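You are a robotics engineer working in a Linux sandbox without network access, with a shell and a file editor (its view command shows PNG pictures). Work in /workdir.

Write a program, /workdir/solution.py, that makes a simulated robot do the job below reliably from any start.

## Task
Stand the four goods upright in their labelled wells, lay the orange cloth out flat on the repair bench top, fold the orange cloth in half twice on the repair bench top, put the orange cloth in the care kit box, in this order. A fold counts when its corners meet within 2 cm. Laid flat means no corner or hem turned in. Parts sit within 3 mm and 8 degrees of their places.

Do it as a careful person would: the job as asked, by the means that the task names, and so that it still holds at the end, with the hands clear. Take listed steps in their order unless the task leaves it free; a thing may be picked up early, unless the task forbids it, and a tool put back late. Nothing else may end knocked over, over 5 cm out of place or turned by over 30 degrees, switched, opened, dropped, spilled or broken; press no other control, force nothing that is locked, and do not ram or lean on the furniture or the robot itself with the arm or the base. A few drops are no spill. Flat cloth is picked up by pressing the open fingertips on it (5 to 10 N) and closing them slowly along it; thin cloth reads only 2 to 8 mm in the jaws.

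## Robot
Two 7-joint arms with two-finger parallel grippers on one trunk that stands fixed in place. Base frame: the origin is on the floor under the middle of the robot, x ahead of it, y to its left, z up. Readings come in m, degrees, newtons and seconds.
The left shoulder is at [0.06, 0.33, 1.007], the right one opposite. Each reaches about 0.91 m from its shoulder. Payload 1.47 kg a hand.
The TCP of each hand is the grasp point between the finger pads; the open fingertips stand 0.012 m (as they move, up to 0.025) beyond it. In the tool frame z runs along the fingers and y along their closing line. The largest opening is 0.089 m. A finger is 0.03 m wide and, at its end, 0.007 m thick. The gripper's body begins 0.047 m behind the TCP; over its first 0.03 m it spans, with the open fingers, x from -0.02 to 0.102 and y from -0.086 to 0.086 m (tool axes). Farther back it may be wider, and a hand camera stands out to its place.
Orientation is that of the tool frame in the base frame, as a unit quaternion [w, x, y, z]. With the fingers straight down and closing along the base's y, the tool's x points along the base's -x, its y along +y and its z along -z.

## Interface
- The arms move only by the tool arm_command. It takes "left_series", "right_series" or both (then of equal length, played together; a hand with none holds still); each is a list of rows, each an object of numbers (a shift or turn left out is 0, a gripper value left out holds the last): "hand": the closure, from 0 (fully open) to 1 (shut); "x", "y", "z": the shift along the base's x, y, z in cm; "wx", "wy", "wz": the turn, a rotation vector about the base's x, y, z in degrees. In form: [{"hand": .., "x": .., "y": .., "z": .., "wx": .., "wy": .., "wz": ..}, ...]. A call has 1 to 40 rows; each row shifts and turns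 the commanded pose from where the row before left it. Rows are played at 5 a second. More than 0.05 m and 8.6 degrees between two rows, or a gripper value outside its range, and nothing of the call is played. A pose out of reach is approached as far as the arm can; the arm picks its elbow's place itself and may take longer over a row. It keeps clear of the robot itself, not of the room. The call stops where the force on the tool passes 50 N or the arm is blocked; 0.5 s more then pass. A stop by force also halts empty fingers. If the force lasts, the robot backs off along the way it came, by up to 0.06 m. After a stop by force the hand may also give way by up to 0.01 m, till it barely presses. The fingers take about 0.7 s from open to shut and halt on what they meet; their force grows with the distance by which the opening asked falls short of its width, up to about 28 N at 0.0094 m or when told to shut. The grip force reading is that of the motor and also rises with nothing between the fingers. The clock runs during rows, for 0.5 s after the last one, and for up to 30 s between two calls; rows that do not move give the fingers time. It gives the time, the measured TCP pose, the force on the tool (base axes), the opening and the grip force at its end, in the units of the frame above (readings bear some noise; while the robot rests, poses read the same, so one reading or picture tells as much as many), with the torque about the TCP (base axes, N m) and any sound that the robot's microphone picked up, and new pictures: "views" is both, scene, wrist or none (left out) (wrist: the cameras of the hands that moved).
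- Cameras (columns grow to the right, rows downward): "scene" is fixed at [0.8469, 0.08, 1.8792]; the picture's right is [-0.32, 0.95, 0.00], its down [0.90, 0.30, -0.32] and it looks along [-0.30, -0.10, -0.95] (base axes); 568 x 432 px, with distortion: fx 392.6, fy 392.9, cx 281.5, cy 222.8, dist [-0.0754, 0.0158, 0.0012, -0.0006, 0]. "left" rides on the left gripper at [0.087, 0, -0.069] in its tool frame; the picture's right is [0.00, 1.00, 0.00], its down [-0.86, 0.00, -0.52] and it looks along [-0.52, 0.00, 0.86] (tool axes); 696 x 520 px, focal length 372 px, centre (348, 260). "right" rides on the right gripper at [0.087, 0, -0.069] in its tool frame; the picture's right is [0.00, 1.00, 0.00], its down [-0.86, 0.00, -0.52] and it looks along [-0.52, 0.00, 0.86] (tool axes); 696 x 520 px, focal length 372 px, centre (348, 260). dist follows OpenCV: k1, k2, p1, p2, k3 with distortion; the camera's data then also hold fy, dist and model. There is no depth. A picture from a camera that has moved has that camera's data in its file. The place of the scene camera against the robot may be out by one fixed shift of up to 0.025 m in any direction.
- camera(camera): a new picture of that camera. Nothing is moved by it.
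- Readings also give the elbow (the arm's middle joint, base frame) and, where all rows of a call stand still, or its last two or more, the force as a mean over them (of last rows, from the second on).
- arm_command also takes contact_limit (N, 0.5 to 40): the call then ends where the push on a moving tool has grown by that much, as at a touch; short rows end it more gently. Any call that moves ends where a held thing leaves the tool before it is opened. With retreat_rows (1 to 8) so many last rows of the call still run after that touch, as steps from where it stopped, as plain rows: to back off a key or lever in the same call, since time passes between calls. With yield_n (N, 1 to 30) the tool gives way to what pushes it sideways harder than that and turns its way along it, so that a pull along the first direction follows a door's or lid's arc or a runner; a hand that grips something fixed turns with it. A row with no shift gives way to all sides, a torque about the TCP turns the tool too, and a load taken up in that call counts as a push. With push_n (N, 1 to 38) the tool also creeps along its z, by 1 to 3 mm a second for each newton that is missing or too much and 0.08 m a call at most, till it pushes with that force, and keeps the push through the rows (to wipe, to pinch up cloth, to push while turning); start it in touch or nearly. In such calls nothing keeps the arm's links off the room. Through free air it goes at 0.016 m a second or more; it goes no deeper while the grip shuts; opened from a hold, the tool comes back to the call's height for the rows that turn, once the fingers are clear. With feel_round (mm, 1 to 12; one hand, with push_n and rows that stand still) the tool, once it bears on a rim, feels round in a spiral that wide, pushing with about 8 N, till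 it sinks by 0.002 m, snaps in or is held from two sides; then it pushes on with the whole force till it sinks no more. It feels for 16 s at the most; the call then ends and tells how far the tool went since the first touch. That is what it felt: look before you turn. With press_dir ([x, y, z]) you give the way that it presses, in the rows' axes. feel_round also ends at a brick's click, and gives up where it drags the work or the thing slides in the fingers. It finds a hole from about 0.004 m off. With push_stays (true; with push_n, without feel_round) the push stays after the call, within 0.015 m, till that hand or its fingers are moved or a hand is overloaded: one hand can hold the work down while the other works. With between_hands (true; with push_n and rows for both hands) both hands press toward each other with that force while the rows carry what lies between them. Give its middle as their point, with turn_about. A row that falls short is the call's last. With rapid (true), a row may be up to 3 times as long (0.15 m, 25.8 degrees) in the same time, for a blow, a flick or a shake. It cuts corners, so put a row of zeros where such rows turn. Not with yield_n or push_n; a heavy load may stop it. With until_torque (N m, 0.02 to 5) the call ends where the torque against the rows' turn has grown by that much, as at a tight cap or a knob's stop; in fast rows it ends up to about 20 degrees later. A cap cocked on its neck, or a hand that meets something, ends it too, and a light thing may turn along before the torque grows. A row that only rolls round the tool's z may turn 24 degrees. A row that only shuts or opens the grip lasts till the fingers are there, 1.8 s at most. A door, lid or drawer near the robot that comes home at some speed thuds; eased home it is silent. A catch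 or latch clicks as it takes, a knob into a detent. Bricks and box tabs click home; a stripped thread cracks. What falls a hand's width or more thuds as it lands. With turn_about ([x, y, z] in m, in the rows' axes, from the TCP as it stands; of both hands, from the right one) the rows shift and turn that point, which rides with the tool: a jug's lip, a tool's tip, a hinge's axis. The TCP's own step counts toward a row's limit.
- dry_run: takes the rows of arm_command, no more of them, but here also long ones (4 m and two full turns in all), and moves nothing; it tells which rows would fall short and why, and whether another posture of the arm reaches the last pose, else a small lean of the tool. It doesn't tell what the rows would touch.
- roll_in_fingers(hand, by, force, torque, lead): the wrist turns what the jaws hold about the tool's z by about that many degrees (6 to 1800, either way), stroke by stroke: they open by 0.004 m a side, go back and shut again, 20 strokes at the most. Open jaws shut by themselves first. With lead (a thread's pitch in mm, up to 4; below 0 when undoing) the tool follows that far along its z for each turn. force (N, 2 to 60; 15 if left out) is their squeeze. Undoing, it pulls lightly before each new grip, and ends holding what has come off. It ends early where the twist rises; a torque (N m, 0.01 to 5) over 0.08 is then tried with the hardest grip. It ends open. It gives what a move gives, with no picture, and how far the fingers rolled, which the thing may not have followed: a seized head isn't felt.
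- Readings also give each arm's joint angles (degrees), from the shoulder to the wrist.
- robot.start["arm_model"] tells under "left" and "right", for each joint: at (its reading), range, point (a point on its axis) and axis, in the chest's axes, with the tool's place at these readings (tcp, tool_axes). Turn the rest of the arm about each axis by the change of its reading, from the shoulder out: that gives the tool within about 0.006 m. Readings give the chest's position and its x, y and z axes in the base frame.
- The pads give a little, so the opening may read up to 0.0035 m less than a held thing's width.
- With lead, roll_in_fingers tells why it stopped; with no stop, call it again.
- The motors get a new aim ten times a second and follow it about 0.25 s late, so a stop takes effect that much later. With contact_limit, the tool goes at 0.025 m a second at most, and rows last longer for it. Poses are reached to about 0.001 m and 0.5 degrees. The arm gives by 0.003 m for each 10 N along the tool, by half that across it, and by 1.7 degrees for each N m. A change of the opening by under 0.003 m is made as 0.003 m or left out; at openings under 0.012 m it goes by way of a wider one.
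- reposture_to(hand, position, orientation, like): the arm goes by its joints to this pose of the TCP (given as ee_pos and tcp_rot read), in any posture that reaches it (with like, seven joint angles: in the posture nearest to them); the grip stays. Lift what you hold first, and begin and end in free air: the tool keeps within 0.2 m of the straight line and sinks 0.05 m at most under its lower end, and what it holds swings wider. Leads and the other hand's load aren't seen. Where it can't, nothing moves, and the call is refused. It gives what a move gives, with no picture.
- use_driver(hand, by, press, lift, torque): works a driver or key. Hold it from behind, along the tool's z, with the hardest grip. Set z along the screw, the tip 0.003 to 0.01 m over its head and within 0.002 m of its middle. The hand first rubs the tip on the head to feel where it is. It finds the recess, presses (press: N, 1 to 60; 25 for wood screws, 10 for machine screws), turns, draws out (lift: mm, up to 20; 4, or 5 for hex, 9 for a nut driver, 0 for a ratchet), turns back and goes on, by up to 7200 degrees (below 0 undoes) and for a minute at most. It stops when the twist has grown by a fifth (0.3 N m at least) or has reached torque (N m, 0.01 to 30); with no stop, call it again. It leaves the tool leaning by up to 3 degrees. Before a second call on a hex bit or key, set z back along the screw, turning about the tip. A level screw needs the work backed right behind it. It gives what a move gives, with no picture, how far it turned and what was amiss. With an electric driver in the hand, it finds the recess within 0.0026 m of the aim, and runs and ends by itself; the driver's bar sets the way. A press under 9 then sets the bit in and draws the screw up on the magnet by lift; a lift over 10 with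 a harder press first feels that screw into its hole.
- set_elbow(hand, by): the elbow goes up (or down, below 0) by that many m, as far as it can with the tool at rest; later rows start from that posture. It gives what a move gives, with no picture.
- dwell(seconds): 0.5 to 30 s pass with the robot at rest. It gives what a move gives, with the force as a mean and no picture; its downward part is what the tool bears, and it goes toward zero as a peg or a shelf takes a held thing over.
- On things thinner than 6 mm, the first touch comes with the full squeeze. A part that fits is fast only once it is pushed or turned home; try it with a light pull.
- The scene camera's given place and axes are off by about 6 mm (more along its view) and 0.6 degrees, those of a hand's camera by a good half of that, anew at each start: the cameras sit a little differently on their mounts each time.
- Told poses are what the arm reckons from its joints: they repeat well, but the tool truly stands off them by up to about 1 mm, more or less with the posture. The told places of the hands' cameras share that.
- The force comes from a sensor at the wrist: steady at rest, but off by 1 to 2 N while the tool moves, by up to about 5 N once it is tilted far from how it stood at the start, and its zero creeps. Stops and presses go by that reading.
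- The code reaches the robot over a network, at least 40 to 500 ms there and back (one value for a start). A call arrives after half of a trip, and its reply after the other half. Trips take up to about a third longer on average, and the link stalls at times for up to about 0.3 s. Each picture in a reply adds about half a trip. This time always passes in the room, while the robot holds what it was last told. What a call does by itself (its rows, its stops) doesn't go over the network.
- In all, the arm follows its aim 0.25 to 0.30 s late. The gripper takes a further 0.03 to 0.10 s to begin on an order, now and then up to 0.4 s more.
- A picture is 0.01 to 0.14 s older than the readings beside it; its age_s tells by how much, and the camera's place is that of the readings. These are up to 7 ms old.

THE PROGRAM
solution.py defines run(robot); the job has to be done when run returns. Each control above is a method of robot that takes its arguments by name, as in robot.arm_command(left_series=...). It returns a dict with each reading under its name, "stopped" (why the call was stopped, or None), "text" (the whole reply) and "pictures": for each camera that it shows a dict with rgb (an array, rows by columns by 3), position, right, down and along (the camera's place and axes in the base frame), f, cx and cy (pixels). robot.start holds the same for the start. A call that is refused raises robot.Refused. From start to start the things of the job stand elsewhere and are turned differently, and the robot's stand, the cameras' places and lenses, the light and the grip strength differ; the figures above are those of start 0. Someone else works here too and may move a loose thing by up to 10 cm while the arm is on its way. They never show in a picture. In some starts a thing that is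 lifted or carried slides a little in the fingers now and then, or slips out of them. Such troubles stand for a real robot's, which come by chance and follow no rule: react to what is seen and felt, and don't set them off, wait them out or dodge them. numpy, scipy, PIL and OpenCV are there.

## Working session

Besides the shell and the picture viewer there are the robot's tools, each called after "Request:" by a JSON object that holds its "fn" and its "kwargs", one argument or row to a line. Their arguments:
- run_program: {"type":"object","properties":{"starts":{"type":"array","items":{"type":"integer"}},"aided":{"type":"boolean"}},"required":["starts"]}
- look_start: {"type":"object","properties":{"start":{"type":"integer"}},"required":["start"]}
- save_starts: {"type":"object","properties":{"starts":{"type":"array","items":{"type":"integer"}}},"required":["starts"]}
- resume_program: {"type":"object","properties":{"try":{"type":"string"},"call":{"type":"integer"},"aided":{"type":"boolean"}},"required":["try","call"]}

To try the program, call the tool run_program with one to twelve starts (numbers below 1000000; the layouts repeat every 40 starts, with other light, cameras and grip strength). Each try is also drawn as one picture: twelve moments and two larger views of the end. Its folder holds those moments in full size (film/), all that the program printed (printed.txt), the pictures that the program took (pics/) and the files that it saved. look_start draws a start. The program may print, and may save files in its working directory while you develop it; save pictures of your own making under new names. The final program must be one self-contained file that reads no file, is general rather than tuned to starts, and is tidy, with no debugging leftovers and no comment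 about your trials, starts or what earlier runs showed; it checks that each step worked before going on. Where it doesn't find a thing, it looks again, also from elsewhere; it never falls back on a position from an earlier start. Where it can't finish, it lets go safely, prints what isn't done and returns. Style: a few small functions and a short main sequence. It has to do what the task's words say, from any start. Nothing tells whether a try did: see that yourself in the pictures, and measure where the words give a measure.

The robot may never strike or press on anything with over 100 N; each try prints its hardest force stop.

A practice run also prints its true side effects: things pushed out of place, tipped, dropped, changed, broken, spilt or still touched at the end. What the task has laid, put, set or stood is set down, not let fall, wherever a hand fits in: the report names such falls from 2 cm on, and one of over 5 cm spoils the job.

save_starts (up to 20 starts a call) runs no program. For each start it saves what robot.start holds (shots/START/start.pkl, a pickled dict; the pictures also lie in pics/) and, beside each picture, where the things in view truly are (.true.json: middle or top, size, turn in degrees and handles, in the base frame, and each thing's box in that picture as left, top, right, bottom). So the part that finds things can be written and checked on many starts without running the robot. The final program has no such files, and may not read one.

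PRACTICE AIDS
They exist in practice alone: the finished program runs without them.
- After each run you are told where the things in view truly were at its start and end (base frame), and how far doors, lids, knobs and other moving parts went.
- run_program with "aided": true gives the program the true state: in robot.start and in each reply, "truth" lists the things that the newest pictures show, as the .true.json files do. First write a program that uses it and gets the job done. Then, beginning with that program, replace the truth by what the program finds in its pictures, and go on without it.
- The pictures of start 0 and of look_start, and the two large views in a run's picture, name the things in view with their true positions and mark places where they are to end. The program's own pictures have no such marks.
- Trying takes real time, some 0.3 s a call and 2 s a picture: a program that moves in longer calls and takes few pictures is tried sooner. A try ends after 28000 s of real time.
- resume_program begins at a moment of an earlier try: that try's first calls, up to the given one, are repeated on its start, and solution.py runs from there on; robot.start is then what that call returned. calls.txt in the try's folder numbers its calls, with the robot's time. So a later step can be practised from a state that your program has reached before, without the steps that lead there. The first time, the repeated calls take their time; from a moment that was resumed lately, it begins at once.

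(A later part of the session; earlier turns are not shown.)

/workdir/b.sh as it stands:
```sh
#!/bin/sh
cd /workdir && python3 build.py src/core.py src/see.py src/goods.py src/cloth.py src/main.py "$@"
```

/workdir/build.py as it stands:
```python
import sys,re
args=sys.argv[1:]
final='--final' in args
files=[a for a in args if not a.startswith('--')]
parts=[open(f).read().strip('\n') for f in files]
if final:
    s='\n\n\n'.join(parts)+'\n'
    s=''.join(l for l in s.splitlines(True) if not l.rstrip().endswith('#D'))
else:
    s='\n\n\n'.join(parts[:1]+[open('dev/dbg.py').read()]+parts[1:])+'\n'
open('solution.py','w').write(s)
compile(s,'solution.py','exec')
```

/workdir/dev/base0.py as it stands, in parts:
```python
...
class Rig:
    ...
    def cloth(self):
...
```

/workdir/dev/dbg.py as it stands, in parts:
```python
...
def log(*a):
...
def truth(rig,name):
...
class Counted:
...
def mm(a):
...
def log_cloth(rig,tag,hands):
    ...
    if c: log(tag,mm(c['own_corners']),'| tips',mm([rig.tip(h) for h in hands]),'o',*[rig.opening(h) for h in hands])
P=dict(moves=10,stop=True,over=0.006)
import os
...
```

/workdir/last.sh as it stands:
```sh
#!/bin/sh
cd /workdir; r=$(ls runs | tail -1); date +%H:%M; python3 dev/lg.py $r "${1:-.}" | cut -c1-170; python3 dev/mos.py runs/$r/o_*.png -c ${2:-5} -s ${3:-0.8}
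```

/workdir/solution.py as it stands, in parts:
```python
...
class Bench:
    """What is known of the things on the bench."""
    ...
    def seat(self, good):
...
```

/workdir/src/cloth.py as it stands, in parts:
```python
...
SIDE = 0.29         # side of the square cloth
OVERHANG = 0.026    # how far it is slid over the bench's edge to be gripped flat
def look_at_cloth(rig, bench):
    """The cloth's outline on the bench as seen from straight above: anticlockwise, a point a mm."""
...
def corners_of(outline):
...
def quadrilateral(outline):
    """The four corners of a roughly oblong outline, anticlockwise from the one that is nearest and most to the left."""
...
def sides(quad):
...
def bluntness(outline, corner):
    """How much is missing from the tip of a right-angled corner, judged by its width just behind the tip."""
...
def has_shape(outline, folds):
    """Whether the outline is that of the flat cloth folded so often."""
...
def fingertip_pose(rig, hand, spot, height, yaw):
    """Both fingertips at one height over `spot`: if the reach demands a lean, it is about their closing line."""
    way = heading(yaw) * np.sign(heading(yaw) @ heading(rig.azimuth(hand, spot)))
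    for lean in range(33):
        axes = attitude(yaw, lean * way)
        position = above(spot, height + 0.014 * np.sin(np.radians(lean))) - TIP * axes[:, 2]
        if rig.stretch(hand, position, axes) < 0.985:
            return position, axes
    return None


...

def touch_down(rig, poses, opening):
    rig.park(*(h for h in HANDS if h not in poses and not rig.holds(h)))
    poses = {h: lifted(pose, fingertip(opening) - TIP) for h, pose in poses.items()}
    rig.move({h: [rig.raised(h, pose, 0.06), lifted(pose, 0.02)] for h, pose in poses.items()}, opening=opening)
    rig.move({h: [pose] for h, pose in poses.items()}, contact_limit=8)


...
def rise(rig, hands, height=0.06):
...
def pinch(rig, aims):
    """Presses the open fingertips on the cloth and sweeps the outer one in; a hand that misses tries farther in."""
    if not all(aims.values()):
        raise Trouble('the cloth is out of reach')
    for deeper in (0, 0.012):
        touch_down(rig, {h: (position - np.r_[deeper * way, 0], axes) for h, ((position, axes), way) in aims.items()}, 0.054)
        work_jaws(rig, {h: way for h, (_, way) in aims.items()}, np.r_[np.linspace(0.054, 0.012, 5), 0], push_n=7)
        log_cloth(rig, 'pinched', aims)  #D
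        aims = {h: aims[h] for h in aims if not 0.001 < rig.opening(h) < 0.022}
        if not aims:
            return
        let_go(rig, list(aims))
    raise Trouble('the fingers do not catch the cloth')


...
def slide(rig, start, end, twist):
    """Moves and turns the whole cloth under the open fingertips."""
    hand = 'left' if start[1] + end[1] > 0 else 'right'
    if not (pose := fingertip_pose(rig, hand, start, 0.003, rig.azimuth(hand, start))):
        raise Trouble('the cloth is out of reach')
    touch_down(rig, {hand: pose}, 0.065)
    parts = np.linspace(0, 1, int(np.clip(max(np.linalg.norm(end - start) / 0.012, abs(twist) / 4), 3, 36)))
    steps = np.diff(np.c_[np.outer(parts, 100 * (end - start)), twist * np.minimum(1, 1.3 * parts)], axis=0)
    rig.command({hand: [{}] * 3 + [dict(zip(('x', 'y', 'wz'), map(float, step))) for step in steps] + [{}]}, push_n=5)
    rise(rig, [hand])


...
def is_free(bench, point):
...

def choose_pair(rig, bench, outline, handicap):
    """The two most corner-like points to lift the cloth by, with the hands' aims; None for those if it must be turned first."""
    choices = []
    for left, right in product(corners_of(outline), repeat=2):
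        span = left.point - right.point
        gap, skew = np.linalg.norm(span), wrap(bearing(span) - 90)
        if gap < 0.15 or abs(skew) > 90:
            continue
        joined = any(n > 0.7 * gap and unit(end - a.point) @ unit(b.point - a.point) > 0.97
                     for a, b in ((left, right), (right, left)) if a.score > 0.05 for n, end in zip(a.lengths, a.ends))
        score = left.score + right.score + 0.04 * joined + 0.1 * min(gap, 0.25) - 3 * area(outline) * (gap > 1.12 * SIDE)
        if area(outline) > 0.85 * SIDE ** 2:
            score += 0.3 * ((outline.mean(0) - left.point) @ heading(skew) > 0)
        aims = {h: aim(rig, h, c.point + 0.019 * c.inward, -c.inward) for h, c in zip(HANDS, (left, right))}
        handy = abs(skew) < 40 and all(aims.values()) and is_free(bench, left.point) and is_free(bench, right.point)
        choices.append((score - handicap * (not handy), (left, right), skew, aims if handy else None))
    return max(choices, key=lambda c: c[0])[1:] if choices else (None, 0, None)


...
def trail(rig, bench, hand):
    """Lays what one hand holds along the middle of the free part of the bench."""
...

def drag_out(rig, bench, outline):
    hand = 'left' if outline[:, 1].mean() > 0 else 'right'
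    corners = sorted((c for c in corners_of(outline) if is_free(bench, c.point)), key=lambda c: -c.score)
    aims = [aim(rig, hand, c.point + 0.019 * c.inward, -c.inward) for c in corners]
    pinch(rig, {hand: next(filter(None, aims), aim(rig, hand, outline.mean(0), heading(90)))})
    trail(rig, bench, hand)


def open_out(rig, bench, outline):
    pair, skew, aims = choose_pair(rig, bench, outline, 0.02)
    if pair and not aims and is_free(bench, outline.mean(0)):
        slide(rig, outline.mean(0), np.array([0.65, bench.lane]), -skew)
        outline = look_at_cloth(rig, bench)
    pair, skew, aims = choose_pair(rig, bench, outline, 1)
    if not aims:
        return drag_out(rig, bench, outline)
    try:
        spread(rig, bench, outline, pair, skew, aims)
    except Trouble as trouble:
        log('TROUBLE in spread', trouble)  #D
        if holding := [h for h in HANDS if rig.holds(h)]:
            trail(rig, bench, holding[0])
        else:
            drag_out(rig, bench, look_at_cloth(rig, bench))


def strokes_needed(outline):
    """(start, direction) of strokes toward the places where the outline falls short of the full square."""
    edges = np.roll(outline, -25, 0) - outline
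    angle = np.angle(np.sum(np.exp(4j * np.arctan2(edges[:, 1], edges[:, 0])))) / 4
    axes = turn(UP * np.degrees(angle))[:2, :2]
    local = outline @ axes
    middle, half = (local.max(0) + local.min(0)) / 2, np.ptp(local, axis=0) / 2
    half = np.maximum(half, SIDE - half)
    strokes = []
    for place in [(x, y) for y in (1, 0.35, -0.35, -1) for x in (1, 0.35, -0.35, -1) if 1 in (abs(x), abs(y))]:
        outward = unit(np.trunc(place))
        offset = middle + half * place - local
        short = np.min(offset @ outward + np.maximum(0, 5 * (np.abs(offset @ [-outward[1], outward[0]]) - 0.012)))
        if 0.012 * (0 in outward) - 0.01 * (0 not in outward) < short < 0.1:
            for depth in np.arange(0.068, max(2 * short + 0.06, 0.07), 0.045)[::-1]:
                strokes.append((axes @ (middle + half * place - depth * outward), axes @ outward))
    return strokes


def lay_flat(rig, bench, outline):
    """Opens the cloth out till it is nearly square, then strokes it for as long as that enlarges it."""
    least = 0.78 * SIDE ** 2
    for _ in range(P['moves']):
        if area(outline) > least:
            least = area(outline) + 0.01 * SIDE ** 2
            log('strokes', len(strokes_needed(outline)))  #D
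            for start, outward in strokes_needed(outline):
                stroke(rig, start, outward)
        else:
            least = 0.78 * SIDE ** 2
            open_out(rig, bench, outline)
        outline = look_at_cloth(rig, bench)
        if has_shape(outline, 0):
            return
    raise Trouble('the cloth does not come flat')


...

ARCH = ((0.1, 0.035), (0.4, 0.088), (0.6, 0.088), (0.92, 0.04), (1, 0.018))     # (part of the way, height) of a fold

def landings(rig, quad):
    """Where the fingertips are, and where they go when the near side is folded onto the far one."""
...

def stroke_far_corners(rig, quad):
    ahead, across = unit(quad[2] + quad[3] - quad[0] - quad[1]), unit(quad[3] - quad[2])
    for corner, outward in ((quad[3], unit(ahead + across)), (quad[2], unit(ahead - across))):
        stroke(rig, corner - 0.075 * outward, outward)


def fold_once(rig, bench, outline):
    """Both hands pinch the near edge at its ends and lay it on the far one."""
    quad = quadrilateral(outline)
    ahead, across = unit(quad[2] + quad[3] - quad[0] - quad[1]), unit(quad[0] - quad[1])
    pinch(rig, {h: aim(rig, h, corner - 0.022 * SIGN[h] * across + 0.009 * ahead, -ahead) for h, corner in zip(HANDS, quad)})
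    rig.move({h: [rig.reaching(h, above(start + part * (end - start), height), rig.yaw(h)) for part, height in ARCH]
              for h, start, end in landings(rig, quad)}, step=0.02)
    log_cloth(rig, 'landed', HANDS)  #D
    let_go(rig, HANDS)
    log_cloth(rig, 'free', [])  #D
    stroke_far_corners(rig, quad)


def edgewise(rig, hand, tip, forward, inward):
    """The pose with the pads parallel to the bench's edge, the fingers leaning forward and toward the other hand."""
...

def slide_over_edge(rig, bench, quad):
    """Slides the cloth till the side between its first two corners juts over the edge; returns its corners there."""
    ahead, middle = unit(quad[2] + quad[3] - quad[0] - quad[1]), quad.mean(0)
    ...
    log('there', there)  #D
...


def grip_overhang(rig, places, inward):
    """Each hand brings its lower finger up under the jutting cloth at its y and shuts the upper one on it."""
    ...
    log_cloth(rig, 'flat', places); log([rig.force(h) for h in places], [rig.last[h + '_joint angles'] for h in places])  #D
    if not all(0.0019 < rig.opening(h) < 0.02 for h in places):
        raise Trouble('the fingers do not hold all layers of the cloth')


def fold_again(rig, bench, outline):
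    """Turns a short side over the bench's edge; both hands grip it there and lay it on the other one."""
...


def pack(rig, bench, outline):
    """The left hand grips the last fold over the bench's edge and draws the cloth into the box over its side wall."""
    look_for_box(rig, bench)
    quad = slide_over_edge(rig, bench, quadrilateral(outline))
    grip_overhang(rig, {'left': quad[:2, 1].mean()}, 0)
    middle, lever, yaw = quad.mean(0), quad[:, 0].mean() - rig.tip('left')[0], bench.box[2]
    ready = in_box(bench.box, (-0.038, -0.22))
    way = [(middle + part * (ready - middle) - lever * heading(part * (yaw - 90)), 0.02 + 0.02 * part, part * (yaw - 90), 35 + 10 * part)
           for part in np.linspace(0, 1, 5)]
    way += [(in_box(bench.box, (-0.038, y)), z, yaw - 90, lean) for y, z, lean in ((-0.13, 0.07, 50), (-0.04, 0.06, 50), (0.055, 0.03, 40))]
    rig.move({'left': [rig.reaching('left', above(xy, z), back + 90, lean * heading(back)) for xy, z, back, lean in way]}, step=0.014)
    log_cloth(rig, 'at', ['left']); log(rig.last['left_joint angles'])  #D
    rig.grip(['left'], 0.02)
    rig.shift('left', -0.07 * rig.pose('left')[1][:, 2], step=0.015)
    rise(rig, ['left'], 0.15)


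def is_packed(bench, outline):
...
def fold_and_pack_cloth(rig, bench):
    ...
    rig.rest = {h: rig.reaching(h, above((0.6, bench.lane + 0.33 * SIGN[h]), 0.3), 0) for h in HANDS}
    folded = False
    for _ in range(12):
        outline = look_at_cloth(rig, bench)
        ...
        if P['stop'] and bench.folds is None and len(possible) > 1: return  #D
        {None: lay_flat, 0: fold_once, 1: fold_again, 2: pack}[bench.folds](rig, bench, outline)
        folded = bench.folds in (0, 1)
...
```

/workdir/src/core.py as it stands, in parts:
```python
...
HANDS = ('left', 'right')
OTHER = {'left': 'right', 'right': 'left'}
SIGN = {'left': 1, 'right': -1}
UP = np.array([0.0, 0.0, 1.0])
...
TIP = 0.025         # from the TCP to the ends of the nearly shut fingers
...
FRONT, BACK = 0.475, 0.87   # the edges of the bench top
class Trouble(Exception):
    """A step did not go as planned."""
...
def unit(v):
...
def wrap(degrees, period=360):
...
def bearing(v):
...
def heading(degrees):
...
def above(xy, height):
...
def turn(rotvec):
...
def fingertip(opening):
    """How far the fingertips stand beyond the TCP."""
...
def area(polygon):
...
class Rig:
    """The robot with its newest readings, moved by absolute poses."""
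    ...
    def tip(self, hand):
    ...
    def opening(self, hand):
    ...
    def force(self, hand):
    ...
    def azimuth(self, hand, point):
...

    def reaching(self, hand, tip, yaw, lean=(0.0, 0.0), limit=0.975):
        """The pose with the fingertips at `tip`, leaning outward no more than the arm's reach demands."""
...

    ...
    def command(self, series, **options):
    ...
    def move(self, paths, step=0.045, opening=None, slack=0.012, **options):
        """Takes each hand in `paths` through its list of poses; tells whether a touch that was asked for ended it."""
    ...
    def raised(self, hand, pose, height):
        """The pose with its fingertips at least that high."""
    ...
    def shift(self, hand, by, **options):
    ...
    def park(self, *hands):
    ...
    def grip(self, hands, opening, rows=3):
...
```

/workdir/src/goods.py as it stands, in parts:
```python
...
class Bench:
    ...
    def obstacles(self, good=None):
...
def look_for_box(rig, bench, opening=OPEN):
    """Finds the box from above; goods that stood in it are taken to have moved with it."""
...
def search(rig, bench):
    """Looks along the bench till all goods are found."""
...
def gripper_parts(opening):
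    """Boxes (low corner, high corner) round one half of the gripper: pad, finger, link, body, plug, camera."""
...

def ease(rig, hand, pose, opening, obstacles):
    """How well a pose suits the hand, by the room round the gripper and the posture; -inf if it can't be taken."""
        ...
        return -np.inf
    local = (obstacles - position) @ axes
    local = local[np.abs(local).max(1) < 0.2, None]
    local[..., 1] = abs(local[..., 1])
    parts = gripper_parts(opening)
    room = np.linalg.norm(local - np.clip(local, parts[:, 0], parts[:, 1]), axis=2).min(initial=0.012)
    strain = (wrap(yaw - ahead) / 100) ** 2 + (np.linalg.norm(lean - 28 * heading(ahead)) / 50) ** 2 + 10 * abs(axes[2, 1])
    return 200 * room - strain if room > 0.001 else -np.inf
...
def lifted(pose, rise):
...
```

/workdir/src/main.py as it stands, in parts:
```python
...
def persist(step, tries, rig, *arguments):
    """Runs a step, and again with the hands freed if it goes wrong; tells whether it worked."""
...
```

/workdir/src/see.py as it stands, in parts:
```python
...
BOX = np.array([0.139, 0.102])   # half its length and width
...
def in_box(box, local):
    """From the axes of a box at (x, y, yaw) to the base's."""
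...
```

```bash
cd /workdir && cp src/cloth.py dev/cloth_v3.py && python3 - <<'EOF'
import re
g=open('src/goods.py').read()
g=g.replace('''def ease(rig, hand, pose, opening, obstacles):''','''def clearance(pose, opening, obstacles):
    """The distance from the gripper to the nearest of these points, up to 12 mm."""
    local = (obstacles - pose[0]) @ pose[1]
    local = local[np.abs(local).max(1) < 0.2, None]
    local[..., 1] = abs(local[..., 1])
    parts = gripper_parts(opening)
    return np.linalg.norm(local - np.clip(local, parts[:, 0], parts[:, 1]), axis=2).min(initial=0.012)


def ease(rig, hand, pose, opening, obstacles):''')
g=g.replace('''    local = (obstacles - position) @ axes
    local = local[np.abs(local).max(1) < 0.2, None]
    local[..., 1] = abs(local[..., 1])
    parts = gripper_parts(opening)
    room = np.linalg.norm(local - np.clip(local, parts[:, 0], parts[:, 1]), axis=2).min(initial=0.012)
''','''    room = clearance(pose, opening, obstacles)
''')
open('src/goods.py','w').write(g)
c=open('src/core.py').read()
c=c.replace("limit=0.975):","limit=0.97):")
open('src/core.py','w').write(c)

s=open('src/cloth.py').read()
def put(name,text):
    global s
    m=re.search(r'^def %s\(.*?(?=^\n\n|\Z)'%name,s,re.S|re.M); assert m,name
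    s=s[:m.start()]+(text.strip('\n')+'\n' if text else '')+s[m.end()+(0 if text else 2):]
s=s.replace("< 0.985:","< 0.97:")
put('aim','''
def aim(rig, bench, hand, middle, outward, travel, opening):
    """(pose, direction) for jaws in line with `outward`, or as near it as the reach and the room allow, that will travel so far."""
    ahead = rig.azimuth(hand, middle)
    for askew, liked in product((0, 15, -15, 30, -30, 45, -45), (75 * SIGN[hand], -60 * SIGN[hand])):
        way = heading(bearing(outward) + askew)
        yaw = ahead + liked + wrap(bearing(way) + 90 - ahead - liked, 180)
        ends = sorted([middle, middle + travel * outward], key=lambda p: np.linalg.norm(p - rig.shoulder[hand][:2]))
        if pose := fingertip_pose(rig, hand, ends[1], 0.002, yaw):
            poses = [(pose[0] + np.r_[spot - ends[1], 0], pose[1]) for spot in (middle, *ends)]
            if all(clearance(p, opening, bench.obstacles()) > 0.01 for p in poses):
                return poses[0], way
    return None


def aim_pinch(rig, bench, hand, point, inward):
    return aim(rig, bench, hand, point + 0.019 * inward, -inward, -0.04, 0.054)
''')
put('touch_down','''
def touch_down(rig, poses, opening):
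    poses = {h: lifted(pose, fingertip(opening) - TIP) for h, pose in poses.items()}
    rig.move({h: [rig.raised(h, pose, 0.06), lifted(pose, 0.02)] for h, pose in poses.items()}, opening=opening)
    rig.move({h: [pose] for h, pose in poses.items()}, contact_limit=8)
''')
s=s.replace('''        raise Trouble('the cloth is out of reach')
    for deeper in (0, 0.012):''','''        raise Trouble('the cloth is out of reach')
    rig.park(*(h for h in HANDS if h not in aims))
    for deeper in (0, 0.012):''')
s=s.replace("if not 0.001 < rig.opening(h) < 0.022}","if not 0.001 < rig.opening(h) < 0.02}")
put('stroke','''
def stroke(rig, bench, middle, lines):
    """One hand pins the cloth near `middle` while the other brushes it along the lines (start, end) on its side."""
    for hand, other in OTHER.items():
        mine = [(aim(rig, bench, hand, start, unit(end - start), np.linalg.norm(end - start) + 0.015, 0.012), end - start)
                for start, end in lines if SIGN[hand] * (end - middle)[1] > 0]
        mine = [(aimed[0], line) for aimed, line in mine if aimed]
        if mine:
            rig.park(hand)
            spot = above(middle + (0, 0.03 * SIGN[other]), 0.008)
            touch_down(rig, {other: rig.reaching(other, spot, 45 * SIGN[other], -22 * heading(135 * SIGN[other]))}, 0.04)
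            rig.command({other: [{}] * 4}, push_n=9, push_stays=True)
            log('pin', rig.tip(other), rig.force(other))  #D
        for pose, line in mine:
            touch_down(rig, {hand: pose}, 0.012)
            count = int(np.linalg.norm(line) / 0.01) + 1
            rig.command({hand: [{}] + [dict(zip('xy', map(float, 100 * line / count)))] * count}, push_n=P['brush'])
            rig.shift(hand, np.r_[0.015 * unit(line), 0.06], step=0.02)
        rig.park(*HANDS)
''')
s=s.replace('''        raise Trouble('the cloth is out of reach')
    touch_down(rig, {hand: pose}, 0.065)''','''        raise Trouble('the cloth is out of reach')
    rig.park(OTHER[hand])
    touch_down(rig, {hand: pose}, 0.065)''')
put('choose_pair','''
def choose_pair(rig, bench, outline, expected=None):
    """The two points most like neighbouring corners, their skew and the hands' aims; None for those if it must be turned first."""
    choices = []
    for left, right in product(corners_of(outline), repeat=2):
        span = left.point - right.point
        gap, skew = np.linalg.norm(span), wrap(bearing(span) - 90)
        depth = (outline - left.point) @ heading(skew)
        if gap < 0.15 or (depth.mean() < 0 if area(outline) > 0.7 * SIDE ** 2 else abs(skew) > 90):
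            continue
        hem = max(a.score * min(n / gap, 1) * (unit(end - a.point) @ unit(b.point - a.point) > 0.96)
                  for a, b in ((left, right), (right, left)) for n, end in zip(a.lengths, a.ends))
        score = (left.score + right.score + (0.3 + 6 * hem) * min(gap, 0.28) - min(depth.max(), -depth.min())
                 - 4 * area(outline) * (gap > 1.12 * SIDE))
        if expected is not None:
            score -= np.linalg.norm(expected - [left.point, right.point], axis=1).clip(0.03, 0.06).sum()
        choices.append((score - abs(skew) / 9000, (left, right), skew))
    for _, pair, skew in sorted(choices, key=lambda c: -c[0]):
        aims = {h: is_free(bench, c.point) and aim_pinch(rig, bench, h, c.point, c.inward) for h, c in zip(HANDS, pair)}
        if abs(skew) < 40 and all(aims.values()):
            return pair, skew, aims
        if expected is None:
            return pair, skew, None
    return None, 0, None
''')
put('drag_out','''
def drag_out(rig, bench, outline):
    hand = 'left' if outline[:, 1].mean() > 0 else 'right'
    corners = sorted((c for c in corners_of(outline) if is_free(bench, c.point)), key=lambda c: -c.score)
    places = [(c.point, c.inward) for c in corners] + [(outline.mean(0), heading(90))]
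    pinch(rig, {hand: next(filter(None, (aim_pinch(rig, bench, hand, *place) for place in places)), None)})
    trail(rig, bench, hand)
''')
s=s.replace('''    pair, skew, aims = choose_pair(rig, bench, outline, 0.02)
    if pair and not aims and is_free(bench, outline.mean(0)):
        slide(rig, outline.mean(0), np.array([0.65, bench.lane]), -skew)
        outline = look_at_cloth(rig, bench)
    pair, skew, aims = choose_pair(rig, bench, outline, 1)
''','''    pair, skew, aims = choose_pair(rig, bench, outline)
    if pair and not aims and is_free(bench, start := outline.mean(0)):
        turned = (np.r_[[c.point for c in pair], outline] - start) @ turn(UP * skew)[:2, :2]
        end = (0.65, bench.lane) - (turned.max(0) + turned.min(0)) / 2
        slide(rig, start, end, -skew)
        outline = look_at_cloth(rig, bench)
        pair, skew, aims = choose_pair(rig, bench, outline, end + turned[:2])
''')
s=s.replace('''    if not (pose := fingertip_pose(rig, hand, start, 0.003, rig.azimuth(hand, start))):''','''    ahead = rig.azimuth(hand, start)
    if not (pose := fingertip_pose(rig, hand, start, 0.003, ahead - twist + np.clip(twist, -130, 130))):''')
put('strokes_needed','''
def stroke_corners(rig, bench, outline):
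    """Brushes outward over the corners that are blunt."""
    edges = np.roll(outline, -25, 0) - outline
    axes = turn(UP * np.angle(np.sum(np.exp(4j * np.arctan2(edges[:, 1], edges[:, 0]))), deg=True) / 4)[:2, :2]
    local = outline @ axes
    middle, lines = axes @ (local.max(0) + local.min(0)) / 2, []
    for seen in quadrilateral(outline):
        corner = middle + axes @ (np.sign((seen - middle) @ axes) * np.ptp(local, axis=0) / 2)
        outward = unit(corner - middle)
        if bluntness(outline, seen) > 0.004:
            lines.append((corner - np.clip(0.04 + 2 * (corner - seen) @ outward, 0.07, 0.13) * outward, corner + 0.005 * outward))
    log('strokes', len(lines))  #D
    stroke(rig, bench, middle, lines)
''')
put('lay_flat','''
def lay_flat(rig, bench, outline):
    """Opens the cloth out till it is nearly square, then strokes it for as long as that enlarges it."""
    least = 0.88 * SIDE ** 2
    for _ in range(P['moves']):
        if area(outline) > least:
            least = area(outline) + 0.005 * SIDE ** 2
            stroke_corners(rig, bench, outline)
        else:
            least = 0.88 * SIDE ** 2
            open_out(rig, bench, outline)
        outline = look_at_cloth(rig, bench)
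        if has_shape(outline, 0):
            return
    raise Trouble('the cloth does not come flat')
''')
put('stroke_far_corners','')
put('fold_once','')
put('slide_over_edge','''
def slide_over_edge(rig, bench, quad, overhang, y):
    """Slides the cloth till the side between its first two corners juts over the edge; returns its corners there."""
    lengths = sides(quad)[::-2]
    for _ in range(5):
        ahead = unit(quad[2] + quad[3] - quad[0] - quad[1])
        twist = wrap(90 - bearing(quad[0] - quad[1]))
        behind, short = (lengths.mean() / 2, 0.04) if abs(twist) > 20 else (0.075, 0)
        slide(rig, quad[:2].mean(0) + behind * ahead, np.array([FRONT - overhang + short + behind, y]), twist)
        quad = quadrilateral(look_at_cloth(rig, bench))
        if not short:
            quad[:2, 0] = quad[:1:-1, 0] - np.sqrt(np.maximum(lengths ** 2 - (quad[:1:-1, 1] - quad[:2, 1]) ** 2, 0))
        log('there', quad)  #D
        if abs(quad[:2, 0] - FRONT + overhang).max() < 0.004:
            return quad
    raise Trouble('the cloth does not slide to the edge')
''')
s=s.replace("if not all(0.0019 < rig.opening(h) < 0.02 for h in places):","if not all(0.001 < rig.opening(h) < 0.02 for h in places):")
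put('fold_again','''
def fold(rig, bench, outline):
    """Slides a short side over the bench's edge; both hands grip it there and lay it on the other one."""
    quad = quadrilateral(outline)
    if sides(quad)[0] > 1.4 * sides(quad)[1]:
        quad = np.roll(quad, 1, 0)
    quad = slide_over_edge(rig, bench, quad, P['hang'][bench.folds], min(0, bench.lane + 0.07 * bench.folds))
    grip_overhang(rig, {h: corner[1] - 0.018 * SIGN[h] for h, corner in zip(HANDS, quad)}, 22)
    ways = list(landings(rig, quad))
    rig.move({h: [edgewise(rig, h, above(start + part * (end - start), height), 28 - 38 * part, 22) for part, height in ARCH]
              for h, start, end in ways}, step=0.02)
    log_cloth(rig, 'landed', HANDS)  #D
    rig.grip(HANDS, 0.014)
    rig.move({h: [edgewise(rig, h, above(end + (0.025, 0), height), -10, 22) for height in (0.02, 0.1)] for h, _, end in ways},
             step=0.015, opening=0.04)
    log_cloth(rig, 'free', [])  #D
''')
s=s.replace("ARCH = ((0.1, 0.035), (0.4, 0.088), (0.6, 0.088), (0.92, 0.04), (1, 0.018))","ARCH = ((0.1, 0.04), (0.4, 0.09), (0.6, 0.09), (0.92, 0.044), (1, 0.022))")
s=s.replace("{None: lay_flat, 0: fold_once, 1: fold_again, 2: pack}","{None: lay_flat, 0: fold, 1: fold, 2: pack}")
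put('pack','''
def pack(rig, bench, outline):
    """The left hand grips the last fold over the bench's edge and draws the cloth into the box over its side wall."""
    look_for_box(rig, bench)
    quad = slide_over_edge(rig, bench, quadrilateral(outline), OVERHANG, bench.box[1] - 0.24)
    grip_overhang(rig, {'left': quad[:2, 1].mean()}, 22)
    middle, lever, yaw = quad.mean(0), quad[:, 0].mean() - rig.tip('left')[0], bench.box[2]
    ready = in_box(bench.box, (-0.038, -0.22))
    way = [(middle + part * (ready - middle) - lever * heading(part * (yaw - 90)), 0.02 + 0.02 * part, part * (yaw - 90), 25 * part)
           for part in np.linspace(0, 1, 5)]
    way += [(in_box(bench.box, (-0.038, y)), z, yaw - 90, lean) for y, z, lean in ((-0.13, 0.07, 40), (-0.04, 0.06, 40), (0.055, 0.03, 40))]
    rig.move({'left': [rig.reaching('left', above(xy, z), back + 90, lean * heading(back)) for xy, z, back, lean in way]}, step=0.014)
    log_cloth(rig, 'at', ['left']); log(rig.last['left_joint angles'])  #D
    rig.grip(['left'], 0.02)
    rig.shift('left', -0.07 * rig.pose('left')[1][:, 2], step=0.015)
    rise(rig, ['left'], 0.15)
''')
s=s.replace('''    folded = False
    for _ in range(12):''','''    bench.clutter, folded = np.zeros((0, 3)), False
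    for _ in range(12):''')
open('src/cloth.py','w').write(s)
d=open('dev/dbg.py').read()
d=d.replace("P=dict(moves=10,stop=True,over=0.006)","P=dict(moves=10,stop=True,over=0.004,brush=3,hang=[0.021,0.024],tries=1)")
open('dev/dbg.py','w').write(d)
EOF
cat dev/r1.py; sed -n 1,14p dev/xlib.py
```

```text
def run(robot):
    rig, bench = Rig(Counted(robot)), Bench()
    bench.lane=0.05; bench.box=np.array([0.634,0.431,-10])
    bench.folds=2
    try:
        persist(fold_and_pack_cloth, 1, rig, bench)
    except Exception as e:
        import traceback; log(traceback.format_exc()[-700:])
def shot(rig,bench,tag):
    y=bench.lane
    pic=rig.view('left' if y > 0 else 'right', (0.61, y), 0.33, 0, 28)
    plan=Plan(pic,(0.43,y-0.21),(0.85,y+0.21),0.002)
    mask = cv2.morphologyEx(colour_mask(plan.rgb, 'orange'), cv2.MORPH_CLOSE, disc(5))
    outline = resampled(plan.place(outlines(cv2.morphologyEx(mask, cv2.MORPH_OPEN, disc(3)))[0]))
    snap(tag,plan,[],[],rig,outline)
    return outline
def rect(outline):
    box = cv2.boxPoints(cv2.minAreaRect(outline.astype(np.float32))).astype(float)
    return np.array(sorted(box,key=lambda q:(bearing(q-box.mean(0))-90)%360))   # near-left, near-right, far-right, far-left
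def near_yaw(rig,hand,spot,yaw,liked=35):
    l=rig.azimuth(hand,spot)+liked*SIGN[hand]
    return l+wrap(yaw-l,180)
```

```bash
cd /workdir && python3 - <<'EOF'
s=open('src/cloth.py').read()
s=s.replace('''            spot = above(middle + (0, 0.03 * SIGN[other]), 0.008)
            touch_down(rig, {other: rig.reaching(other, spot, 45 * SIGN[other], -22 * heading(135 * SIGN[other]))}, 0.04)
''','''            touch_down(rig, {other: edgewise(rig, other, above(middle + (0, 0.03 * SIGN[other]), 0.008), 0, 22)}, 0.04)
''')
open('src/cloth.py','w').write(s)
EOF
cat > dev/r2.py <<'EOF'
import os, re, glob
def run(robot):
    rig, bench = Rig(Counted(robot)), Bench()
    start=os.getcwd().split('_start')[-1].split('_')[0]
    src=[f for f in sorted(glob.glob('/workdir/runs/*_start%s/log.txt'%start)) if 'mount' in open(f).read()][-1]
    text=open(src).read()
    for h in HANDS: rig.mount[h]=np.array(eval(re.search(r'mount %s (\[.*?\])'%h,text).group(1)))
    bench.box=np.array(eval(re.findall(r'\] box (\[.*?\])',text)[-1]))
    for g in bench.goods: g.pose=bench.seat(g)
    m=re.search(r'\] stand (\[.*?\])',text)
    low, high = (eval(m.group(1))[1] + 0.205 if m else -9), bench.box[1] - BOX[1] - 0.22
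    bench.lane = np.clip(0, low, high) if low < high else (low + high) / 2
    P.update(eval(open('/workdir/dev/params.txt').read()))
    c=truth(rig,'cloth')
    bench.folds=P.get('folds')
    try:
        persist(fold_and_pack_cloth, 1, rig, bench)
    except Exception as e:
        import traceback; log(traceback.format_exc()[-700:])
EOF
echo "dict(moves=2)" > dev/params.txt; ./b.sh dev/r2.py
```

```text
(no output)
```

Request:
{"fn": "resume_program", "kwargs": {
  "try": "031_start1",
  "call": 266,
  "aided": true
}}

```text
start 1: the program ran to its end; ended at 751 s after 37 calls; force stops 0; side effects: none; picture: runs/032_start1/film.png
truly, at the start (base frame, m): screen spray middle [0.511, -0.315, 0.774], turned -81.0 degrees; green tube of cotton buds middle [0.5, -0.048, 0.801], turned -177.0 degrees; red dust brush middle [0.61, -0.34, 0.815], turned -80.0 degrees; yellow felt squeegee middle [0.621, -0.407, 0.802], turned -80.0 degrees; orange cloth middle [0.637, -0.002, 0.783], its own corners [[0.583, 0.002, 0.761], [0.628, -0.087, 0.761], [0.57, -0.048, 0.787], [0.708, 0.074, 0.761]], 20% lying open; repair bench top top [0.825, 0.26, 0.76], turned -90.0 degrees; care kit box top [0.615, 0.28, 0.764], turned -90.0 degrees; goods stand middle [0.607, -0.322, 0.771], turned -80.0 degrees; care kit box middle [0.65, 0.28, 0.773], turned -90.0 degrees
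truly, at the end (base frame, m): screen spray middle [0.757, 0.358, 0.812], turned 54.0 degrees; green tube of cotton buds middle [0.756, 0.314, 0.805], turned -138.0 degrees; red dust brush middle [0.757, 0.276, 0.813], turned -27.0 degrees; yellow felt squeegee middle [0.758, 0.216, 0.8], turned -90.0 degrees; orange cloth middle [0.651, -0.048, 0.761], its own corners [[0.502, 0.094, 0.761], [0.774, 0.08, 0.775], [0.795, -0.181, 0.765], [0.531, -0.176, 0.77]], 97% lying open; repair bench top top [0.825, 0.26, 0.76], turned -90.0 degrees; care kit box top [0.62, 0.279, 0.764], turned -90.0 degrees; goods stand middle [0.645, -0.397, 0.771], turned 0.0 degrees; care kit box middle [0.655, 0.279, 0.773], turned -90.0 degrees; phone main board middle [0.84, 0.26, 0.761], turned -78.0 degrees; job card middle [0.795, 0.5, 0.76], turned -90.0 degrees; screen cleaning sponge middle [0.9, 0.39, 0.77]
truly, parts that move: heating plate knob turns from 0 (shut) to 120 (open) degrees: 0 at the start, 0 to 0 on the way, 0 at the end; holder clamp knob turns from 0 (shut) to 5400 (open) degrees: 0 at the start, 0 to 0 on the way, 0 at the end; tweezers leg turns from 0 (shut) to 5 (open) degrees: -0 at the start, -0 to -0 on the way, -0 at the end; holder jaw slides from 0 (shut) to 45 (open) mm: 0 at the start, 0 to 0 on the way, 0 at the end
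Not done: fold and pack cloth (the cloth does not come flat)
```

```bash
cd /workdir && ./last.sh . 6 0.6
```

```text
07:28
c2 cloth true 780,94,19 509,85,1 520,-206,4 778,-158,11 open .94 top .779
c2 shape 0 .987 [-47,-13,-6,-.,-40,-7] [1.,2,19,7]
c2 strokes 2
c5 pin [.664,-.078,.765] [-1.5,-1.5,8]
c13 pin [.663,-.024,.765] [-1.6,1.7,8]
c21 cloth true 820,71,13 533,63,1 584,-223,3 828,-171,1 open .88 top .775
c21 shape 0 .918 [-50,-29,-2,-1.,-29,-31] [1.,1.,19,2]
c24 pinched 820,71,13 570,33,1 614,-183,5 828,-171,1 | tips 572,35,0 614,-183,1 o .0021 .0023
c29 taut .251 3 .0021 .0023
c36 cloth true 502,94,1 774,80,15 795,-181,5 531,-176,10 open .97 top .775
c36 shape 0 1.009 [-26,-22,-6,-4,-9,-32] [3,14,8,15]
c36 TROUBLE fold_and_pack_cloth the cloth does not come flat
```

View /workdir/v/m.png

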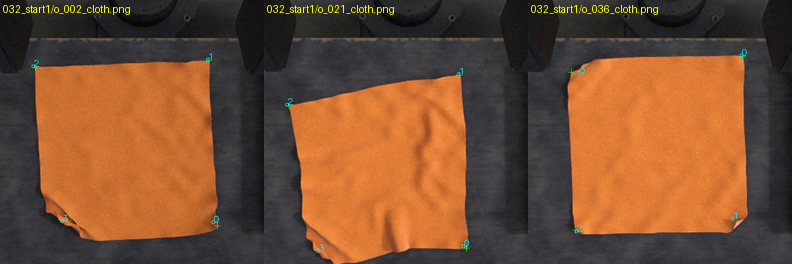

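```bash
cd /workdir && python3 dev/tr.py 032_start1 3 20
```

```text
c3 n17  r 661,-90,50 o39.5 F0,0,-0 | 780,94,19 509,85,1 520,-206,4 778,-158,11
c4 n2 cl:8 r 661,-91,30 o39.5 F-0,0,-0 | 780,94,19 509,85,1 520,-206,4 778,-158,10
c5 n4 push_n:9,push_stays:True r 664,-88,29 o40.3 F-2,-2,8 | 781,95,19 509,85,1 522,-204,4 779,-160,9
c6 n11  l 749,56,50 o12.0 F-0,0,0 | 781,95,19 509,85,1 523,-204,4 779,-160,9
c7 n2 cl:8 l 748,57,31 o12.0 F-0,0,0 | 781,95,19 509,85,1 523,-204,4 779,-160,9
c8 n9 push_n:3 l 799,111,29 o12.0 F-2,-1,2 | 823,113,10 537,96,1 529,-192,3 788,-143,7
c9 n6  l 809,122,88 o12.0 F-0,0,0 | 814,102,12 536,97,1 528,-192,3 788,-145,7
c10 n19  l 600,289,325 o12.0 F-0,0,-0 r 598,-373,317 o39.5 F-0,0,-0 | 814,98,12 536,97,1 526,-193,3 787,-147,7
c11 n16  l 663,-12,51 o40.0 F-0,-0,0 | 814,98,12 536,97,1 526,-193,3 787,-147,7
c12 n2 cl:8 l 661,-12,30 o40.0 F-1,0,0 | 814,98,12 536,97,1 526,-193,3 787,-147,7
c13 n4 push_n:9,push_stays:True l 663,-15,29 o40.3 F-2,2,8 | 814,98,13 537,96,1 526,-194,3 787,-149,5
c14 n22  r 716,-112,51 o11.7 F-0,0,-0 | 813,99,13 538,96,1 526,-194,3 788,-149,5
c15 n2 cl:8 r 714,-112,30 o11.7 F-0,0,-0 | 814,99,13 538,96,1 526,-194,3 788,-149,5
c16 n15 push_n:3 r 813,-199,29 o12.5 F-3,4,3 | 821,60,12 539,50,1 600,-224,3 841,-182,1
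c17 n6  r 824,-213,87 o11.7 F-0,0,-0 | 822,67,13 537,55,1 592,-227,3 832,-173,1
c18 n25  l 597,292,313 o39.5 F-0,0,0 r 601,-371,326 o11.7 F-0,0,-0 | 820,71,13 533,63,1 584,-223,3 828,-171,1
c19 n2  l 600,288,325 o39.5 F-0,-0,-0 | 820,71,13 533,63,1 584,-223,3 828,-171,1
c20 n10  r 608,-40,372 o88.9 F-0,0,-0 | 820,71,13 533,63,1 584,-223,3 828,-171,1
```

```bash
cd /workdir && cat > dev/ed.py <<'EOF'
import re
class Src:
    def __init__(s,f): s.f=f; s.t=open(f).read()
    def put(s,name,text):
        m=re.search(r'^(def|class) %s[(:].*?(?=^\n\n|\Z)'%name,s.t,re.S|re.M); assert m,name
        s.t=s.t[:m.start()]+(text.strip('\n')+'\n' if text else '')+s.t[m.end()+(0 if text else 2):]; s.save()
    def rep(s,a,b):
        assert s.t.count(a)==1,(s.t.count(a),a); s.t=s.t.replace(a,b); s.save()
    def save(s): open(s.f,'w').write(s.t)
EOF
python3 - <<'EOF'
import sys; sys.path.insert(0,'dev')
from ed import Src
s=Src('src/cloth.py')
s.put('stroke','''
def stroke(rig, bench, middle, lines):
    """One hand pins the cloth beside `middle` while the other skims over it along the lines (start, end) on its side."""
    for hand, other in OTHER.items():
        mine = [(aim(rig, bench, hand, start, unit(end - start), np.linalg.norm(end - start) + 0.015, 0.012), end - start)
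                for start, end in lines if SIGN[hand] * (end - middle)[1] > 0]
        mine = [(aimed[0], line) for aimed, line in mine if aimed]
        pin = fingertip_pose(rig, other, middle + (0, 0.08 * SIGN[other]), 0.002, 0)
        if mine and pin:
            touch_down(rig, {other: pin}, 0.05)
            rig.command({other: [{}] * 4}, push_n=9, push_stays=True)
            for (position, axes), line in mine:
                way = [(0, 0.05), (0, P['skim']), (1, P['skim']), (1.15, 0.06)]
                rig.move({hand: [lifted((position, axes), 0.05)]}, opening=0.012)
                rig.move({hand: [(position + np.r_[part * line, height], axes) for part, height in way[1:2]]}, step=0.02)
                rig.move({hand: [(position + np.r_[part * line, height], axes) for part, height in way[2:3]]}, step=0.012)
                log('skim', rig.tip(hand), rig.force(hand), 'pin', rig.force(other))  #D
                rig.move({hand: [(position + np.r_[part * line, height], axes) for part, height in way[3:]]}, step=0.02)
            rig.park(*HANDS)
''')
s.rep('''    log('strokes', len(lines))  #D
''','''    log('strokes', len(lines))  #D
    rig.park(*HANDS)
''')
EOF
echo "dict(moves=2,skim=0.001)" > dev/params.txt; ./b.sh dev/r2.py
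```

```text
(no output)
```

Request:
{"fn": "resume_program", "kwargs": {
  "try": "031_start1",
  "call": 266,
  "aided": true
}}

```text
start 1: the program ran to its end; ended at 741 s after 33 calls; force stops 0; side effects: none; picture: runs/033_start1/film.png
truly, at the start (base frame, m): screen spray middle [0.511, -0.315, 0.774], turned -81.0 degrees; green tube of cotton buds middle [0.5, -0.048, 0.801], turned -177.0 degrees; red dust brush middle [0.61, -0.34, 0.815], turned -80.0 degrees; yellow felt squeegee middle [0.621, -0.407, 0.802], turned -80.0 degrees; orange cloth middle [0.637, -0.002, 0.783], its own corners [[0.583, 0.002, 0.761], [0.628, -0.087, 0.761], [0.57, -0.048, 0.787], [0.708, 0.074, 0.761]], 20% lying open; repair bench top top [0.825, 0.26, 0.76], turned -90.0 degrees; care kit box top [0.615, 0.28, 0.764], turned -90.0 degrees; goods stand middle [0.607, -0.322, 0.771], turned -80.0 degrees; care kit box middle [0.65, 0.28, 0.773], turned -90.0 degrees
truly, at the end (base frame, m): screen spray middle [0.757, 0.358, 0.812], turned 54.0 degrees; green tube of cotton buds middle [0.756, 0.314, 0.805], turned -138.0 degrees; red dust brush middle [0.757, 0.276, 0.813], turned -27.0 degrees; yellow felt squeegee middle [0.758, 0.216, 0.8], turned -90.0 degrees; orange cloth middle [0.67, -0.057, 0.762], its own corners [[0.794, 0.088, 0.771], [0.51, 0.074, 0.761], [0.543, -0.215, 0.763], [0.806, -0.172, 0.761]], 94% lying open; repair bench top top [0.825, 0.26, 0.76], turned -90.0 degrees; care kit box top [0.62, 0.279, 0.764], turned -90.0 degrees; care kit box middle [0.655, 0.279, 0.773], turned -90.0 degrees; goods stand middle [0.645, -0.397, 0.771], turned 0.0 degrees; phone main board middle [0.84, 0.26, 0.761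], turned -78.0 degrees; job card middle [0.795, 0.5, 0.76], turned -90.0 degrees; screen cleaning sponge middle [0.9, 0.39, 0.77]
truly, parts that move: tweezers leg turns from 0 (shut) to 5 (open) degrees: -0 at the start, -0 to -0 on the way, -0 at the end; holder clamp knob turns from 0 (shut) to 5400 (open) degrees: 0 at the start, 0 to 0 on the way, 0 at the end; holder jaw slides from 0 (shut) to 45 (open) mm: 0 at the start, 0 to 0 on the way, 0 at the end
Not done: fold and pack cloth (the cloth does not come flat)
```

```bash
cd /workdir && ./last.sh . 6 0.6
```

```text
07:33
c2 cloth true 780,94,19 509,85,1 520,-206,4 778,-158,11 open .94 top .779
c2 shape 0 .987 [-46,-14,-6,-1.,-41,-7] [2,1.,19,7]
c2 strokes 2
c9 skim [.806,.108,.768] [-.5,.,.2] pin [-1.6,.1,10]
c17 skim [.82,-.196,.769] [-.1,.2,-.1] pin [-1.7,.9,9]
c21 cloth true 795,93,11 509,79,1 530,-211,4 799,-174,1 open .97 top .774
c21 shape 0 1.013 [-19,-5,-3,.,-14,-5] [1.,1.,12,4]
c21 strokes 1
c28 skim [.828,-.199,.769] [-.4,.,.1] pin [-1.1,.6,9]
c32 cloth true 794,88,11 510,74,1 543,-215,3 806,-172,1 open .94 top .774
c32 shape 0 .984 [-23,-12,-5,-1.,-13,-16] [1.,1.,10,5]
c32 TROUBLE fold_and_pack_cloth the cloth does not come flat
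```

View /workdir/v/m.png

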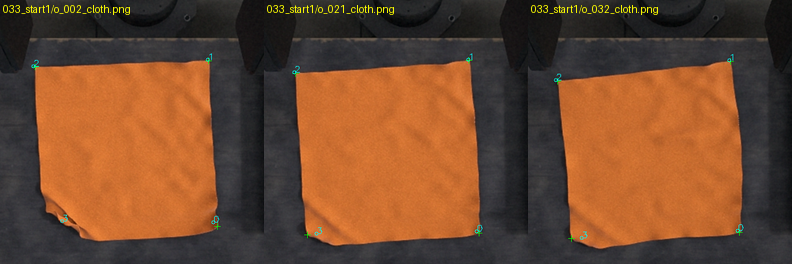

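Request:
{"fn": "resume_program", "kwargs": {
  "try": "031_start3",
  "call": 204,
  "aided": true
}}

```text
start 3: the program ran to its end; ended at 712 s after 83 calls; force stops 0; side effects: none; picture: runs/034_start3/film.png
truly, at the start (base frame, m): screen spray middle [0.664, -0.382, 0.808], turned 118.0 degrees; green tube of cotton buds middle [0.616, -0.134, 0.801], turned 43.0 degrees; red dust brush middle [0.546, -0.328, 0.815], turned -87.0 degrees; yellow felt squeegee middle [0.549, -0.396, 0.802], turned -87.0 degrees; orange cloth middle [0.648, 0.017, 0.78], its own corners [[0.587, -0.005, 0.761], [0.661, -0.107, 0.77], [0.615, -0.042, 0.793], [0.694, 0.105, 0.761]], 22% lying open; repair bench top top [0.825, 0.26, 0.76], turned -90.0 degrees; care kit box top [0.615, 0.28, 0.764], turned -90.0 degrees; goods stand middle [0.545, -0.31, 0.771], turned -87.0 degrees
truly, at the end (base frame, m): screen spray middle [0.755, 0.359, 0.812], turned 173.0 degrees; green tube of cotton buds middle [0.756, 0.314, 0.805], turned 150.0 degrees; red dust brush middle [0.759, 0.277, 0.813], turned -38.0 degrees; yellow felt squeegee middle [0.763, 0.218, 0.8], turned -88.0 degrees; orange cloth middle [0.631, 0.289, 0.768], its own corners [[0.721, 0.277, 0.77], [0.711, 0.239, 0.766], [0.724, 0.253, 0.772], [0.724, 0.249, 0.774]], 27% lying open; repair bench top top [0.825, 0.26, 0.76], turned -90.0 degrees; care kit box top [0.622, 0.274, 0.764], turned -88.0 degrees; goods stand middle [0.645, -0.383, 0.771], turned 0.0 degrees; care kit box middle [0.657, 0.276, 0.773], turned -88.0 degrees; phone main board middle [0.84, 0.26, 0.761], turned -78.0 degrees; job card middle [0.795, 0.5, 0.76], turned -90.0 degrees; screen cleaning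 sponge middle [0.9, 0.39, 0.77]
truly, parts that move: holder clamp knob turns from 0 (shut) to 5400 (open) degrees: 0 at the start, 0 to 0 on the way, 0 at the end; tweezers leg turns from 0 (shut) to 5 (open) degrees: -0 at the start, -0 to -0 on the way, -0 at the end; holder jaw slides from 0 (shut) to 45 (open) mm: 0 at the start, 0 to 0 on the way, 0 at the end; heating plate knob turns from 0 (shut) to 120 (open) degrees: 0 at the start, 0 to 0 on the way, 0 at the end
Not done: fold and pack cloth (a pose is out of reach)
```

```bash
cd /workdir && ./last.sh 'true|flat|landed|free| at |TROUBLE|NOTE|rror' 6 0.6
```

```text
08:05
c2 cloth true 792,92,1 808,-190,1 516,-209,1 505,83,1 open .98 top .768
c8 cloth true 746,94,2 747,-186,1 455,-191,-8 457,102,-1 open .96 top .769
c14 cloth true 742,95,2 744,-185,1 453,-191,-10 454,102,-2 open .97 top .768
c17 flat 741,95,1 740,-188,1 459,-187,22 462,98,20 | tips 471,82,8 470,-170,7 o .0016 .0016
c18 landed 745,95,1 745,-188,1 734,-185,38 731,101,34 | tips 730,84,20 732,-168,20 o .0016 .0016
c20 free 746,95,1 745,-190,1 759,-186,1 755,103,7 | tips  o
c23 cloth true 746,95,1 745,-190,1 759,-186,1 755,103,7 open .52 top .775
c29 cloth true 504,61,1 792,58,1 788,73,1 496,69,7 open .51 top .775
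c35 cloth true 460,62,0 748,61,1 745,77,1 451,69,2 open .51 top .775
c44 cloth true 458,59,-2 747,63,1 744,78,1 449,66,2 open .51 top .775
c47 flat 464,58,13 744,62,1 740,77,1 457,64,23 | tips 470,49,7 471,-58,9 o .0024 .0024
c48 landed 734,70,30 753,62,1 750,78,1 735,76,41 | tips 734,60,22 732,-47,19 o .002 .002
c50 free 744,74,5 753,63,1 749,79,1 760,79,1 | tips  o
c53 cloth true 744,74,5 753,63,1 749,79,1 760,79,1 open .26 top .787
c64 cloth true 578,101,6 589,89,1 584,106,1 595,105,1 open .26 top .783
c72 cloth true 576,106,6 588,94,1 582,110,1 593,110,1 open .27 top .783
c76 flat 563,111,5 587,94,1 581,111,1 589,110,2 | tips 470,29,6 o .008
c77 at 721,278,11 711,239,6 724,253,12 724,249,14 | tips 615,328,30 o .0028
c79 NOTE left hand out of reach,approached as far as the arm can row 4 (row 4: joint 6,7 at its end (1 is at the shoulder); short by .015 m and . degrees)
c79 TROUBLE fold_and_pack_cloth a pose is out of reach
c81 NOTE left hand out of reach,approached as far as the arm can row 4 (row 4: joint 6,7 at its end (1 is at the shoulder); short by .011 m and . degrees)
c82 NOTE left hand out of reach,approached as far as the arm can row 2 (row 2: joint 6,7 at its end (1 is at the shoulder); short by .01 m and . degrees)
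```

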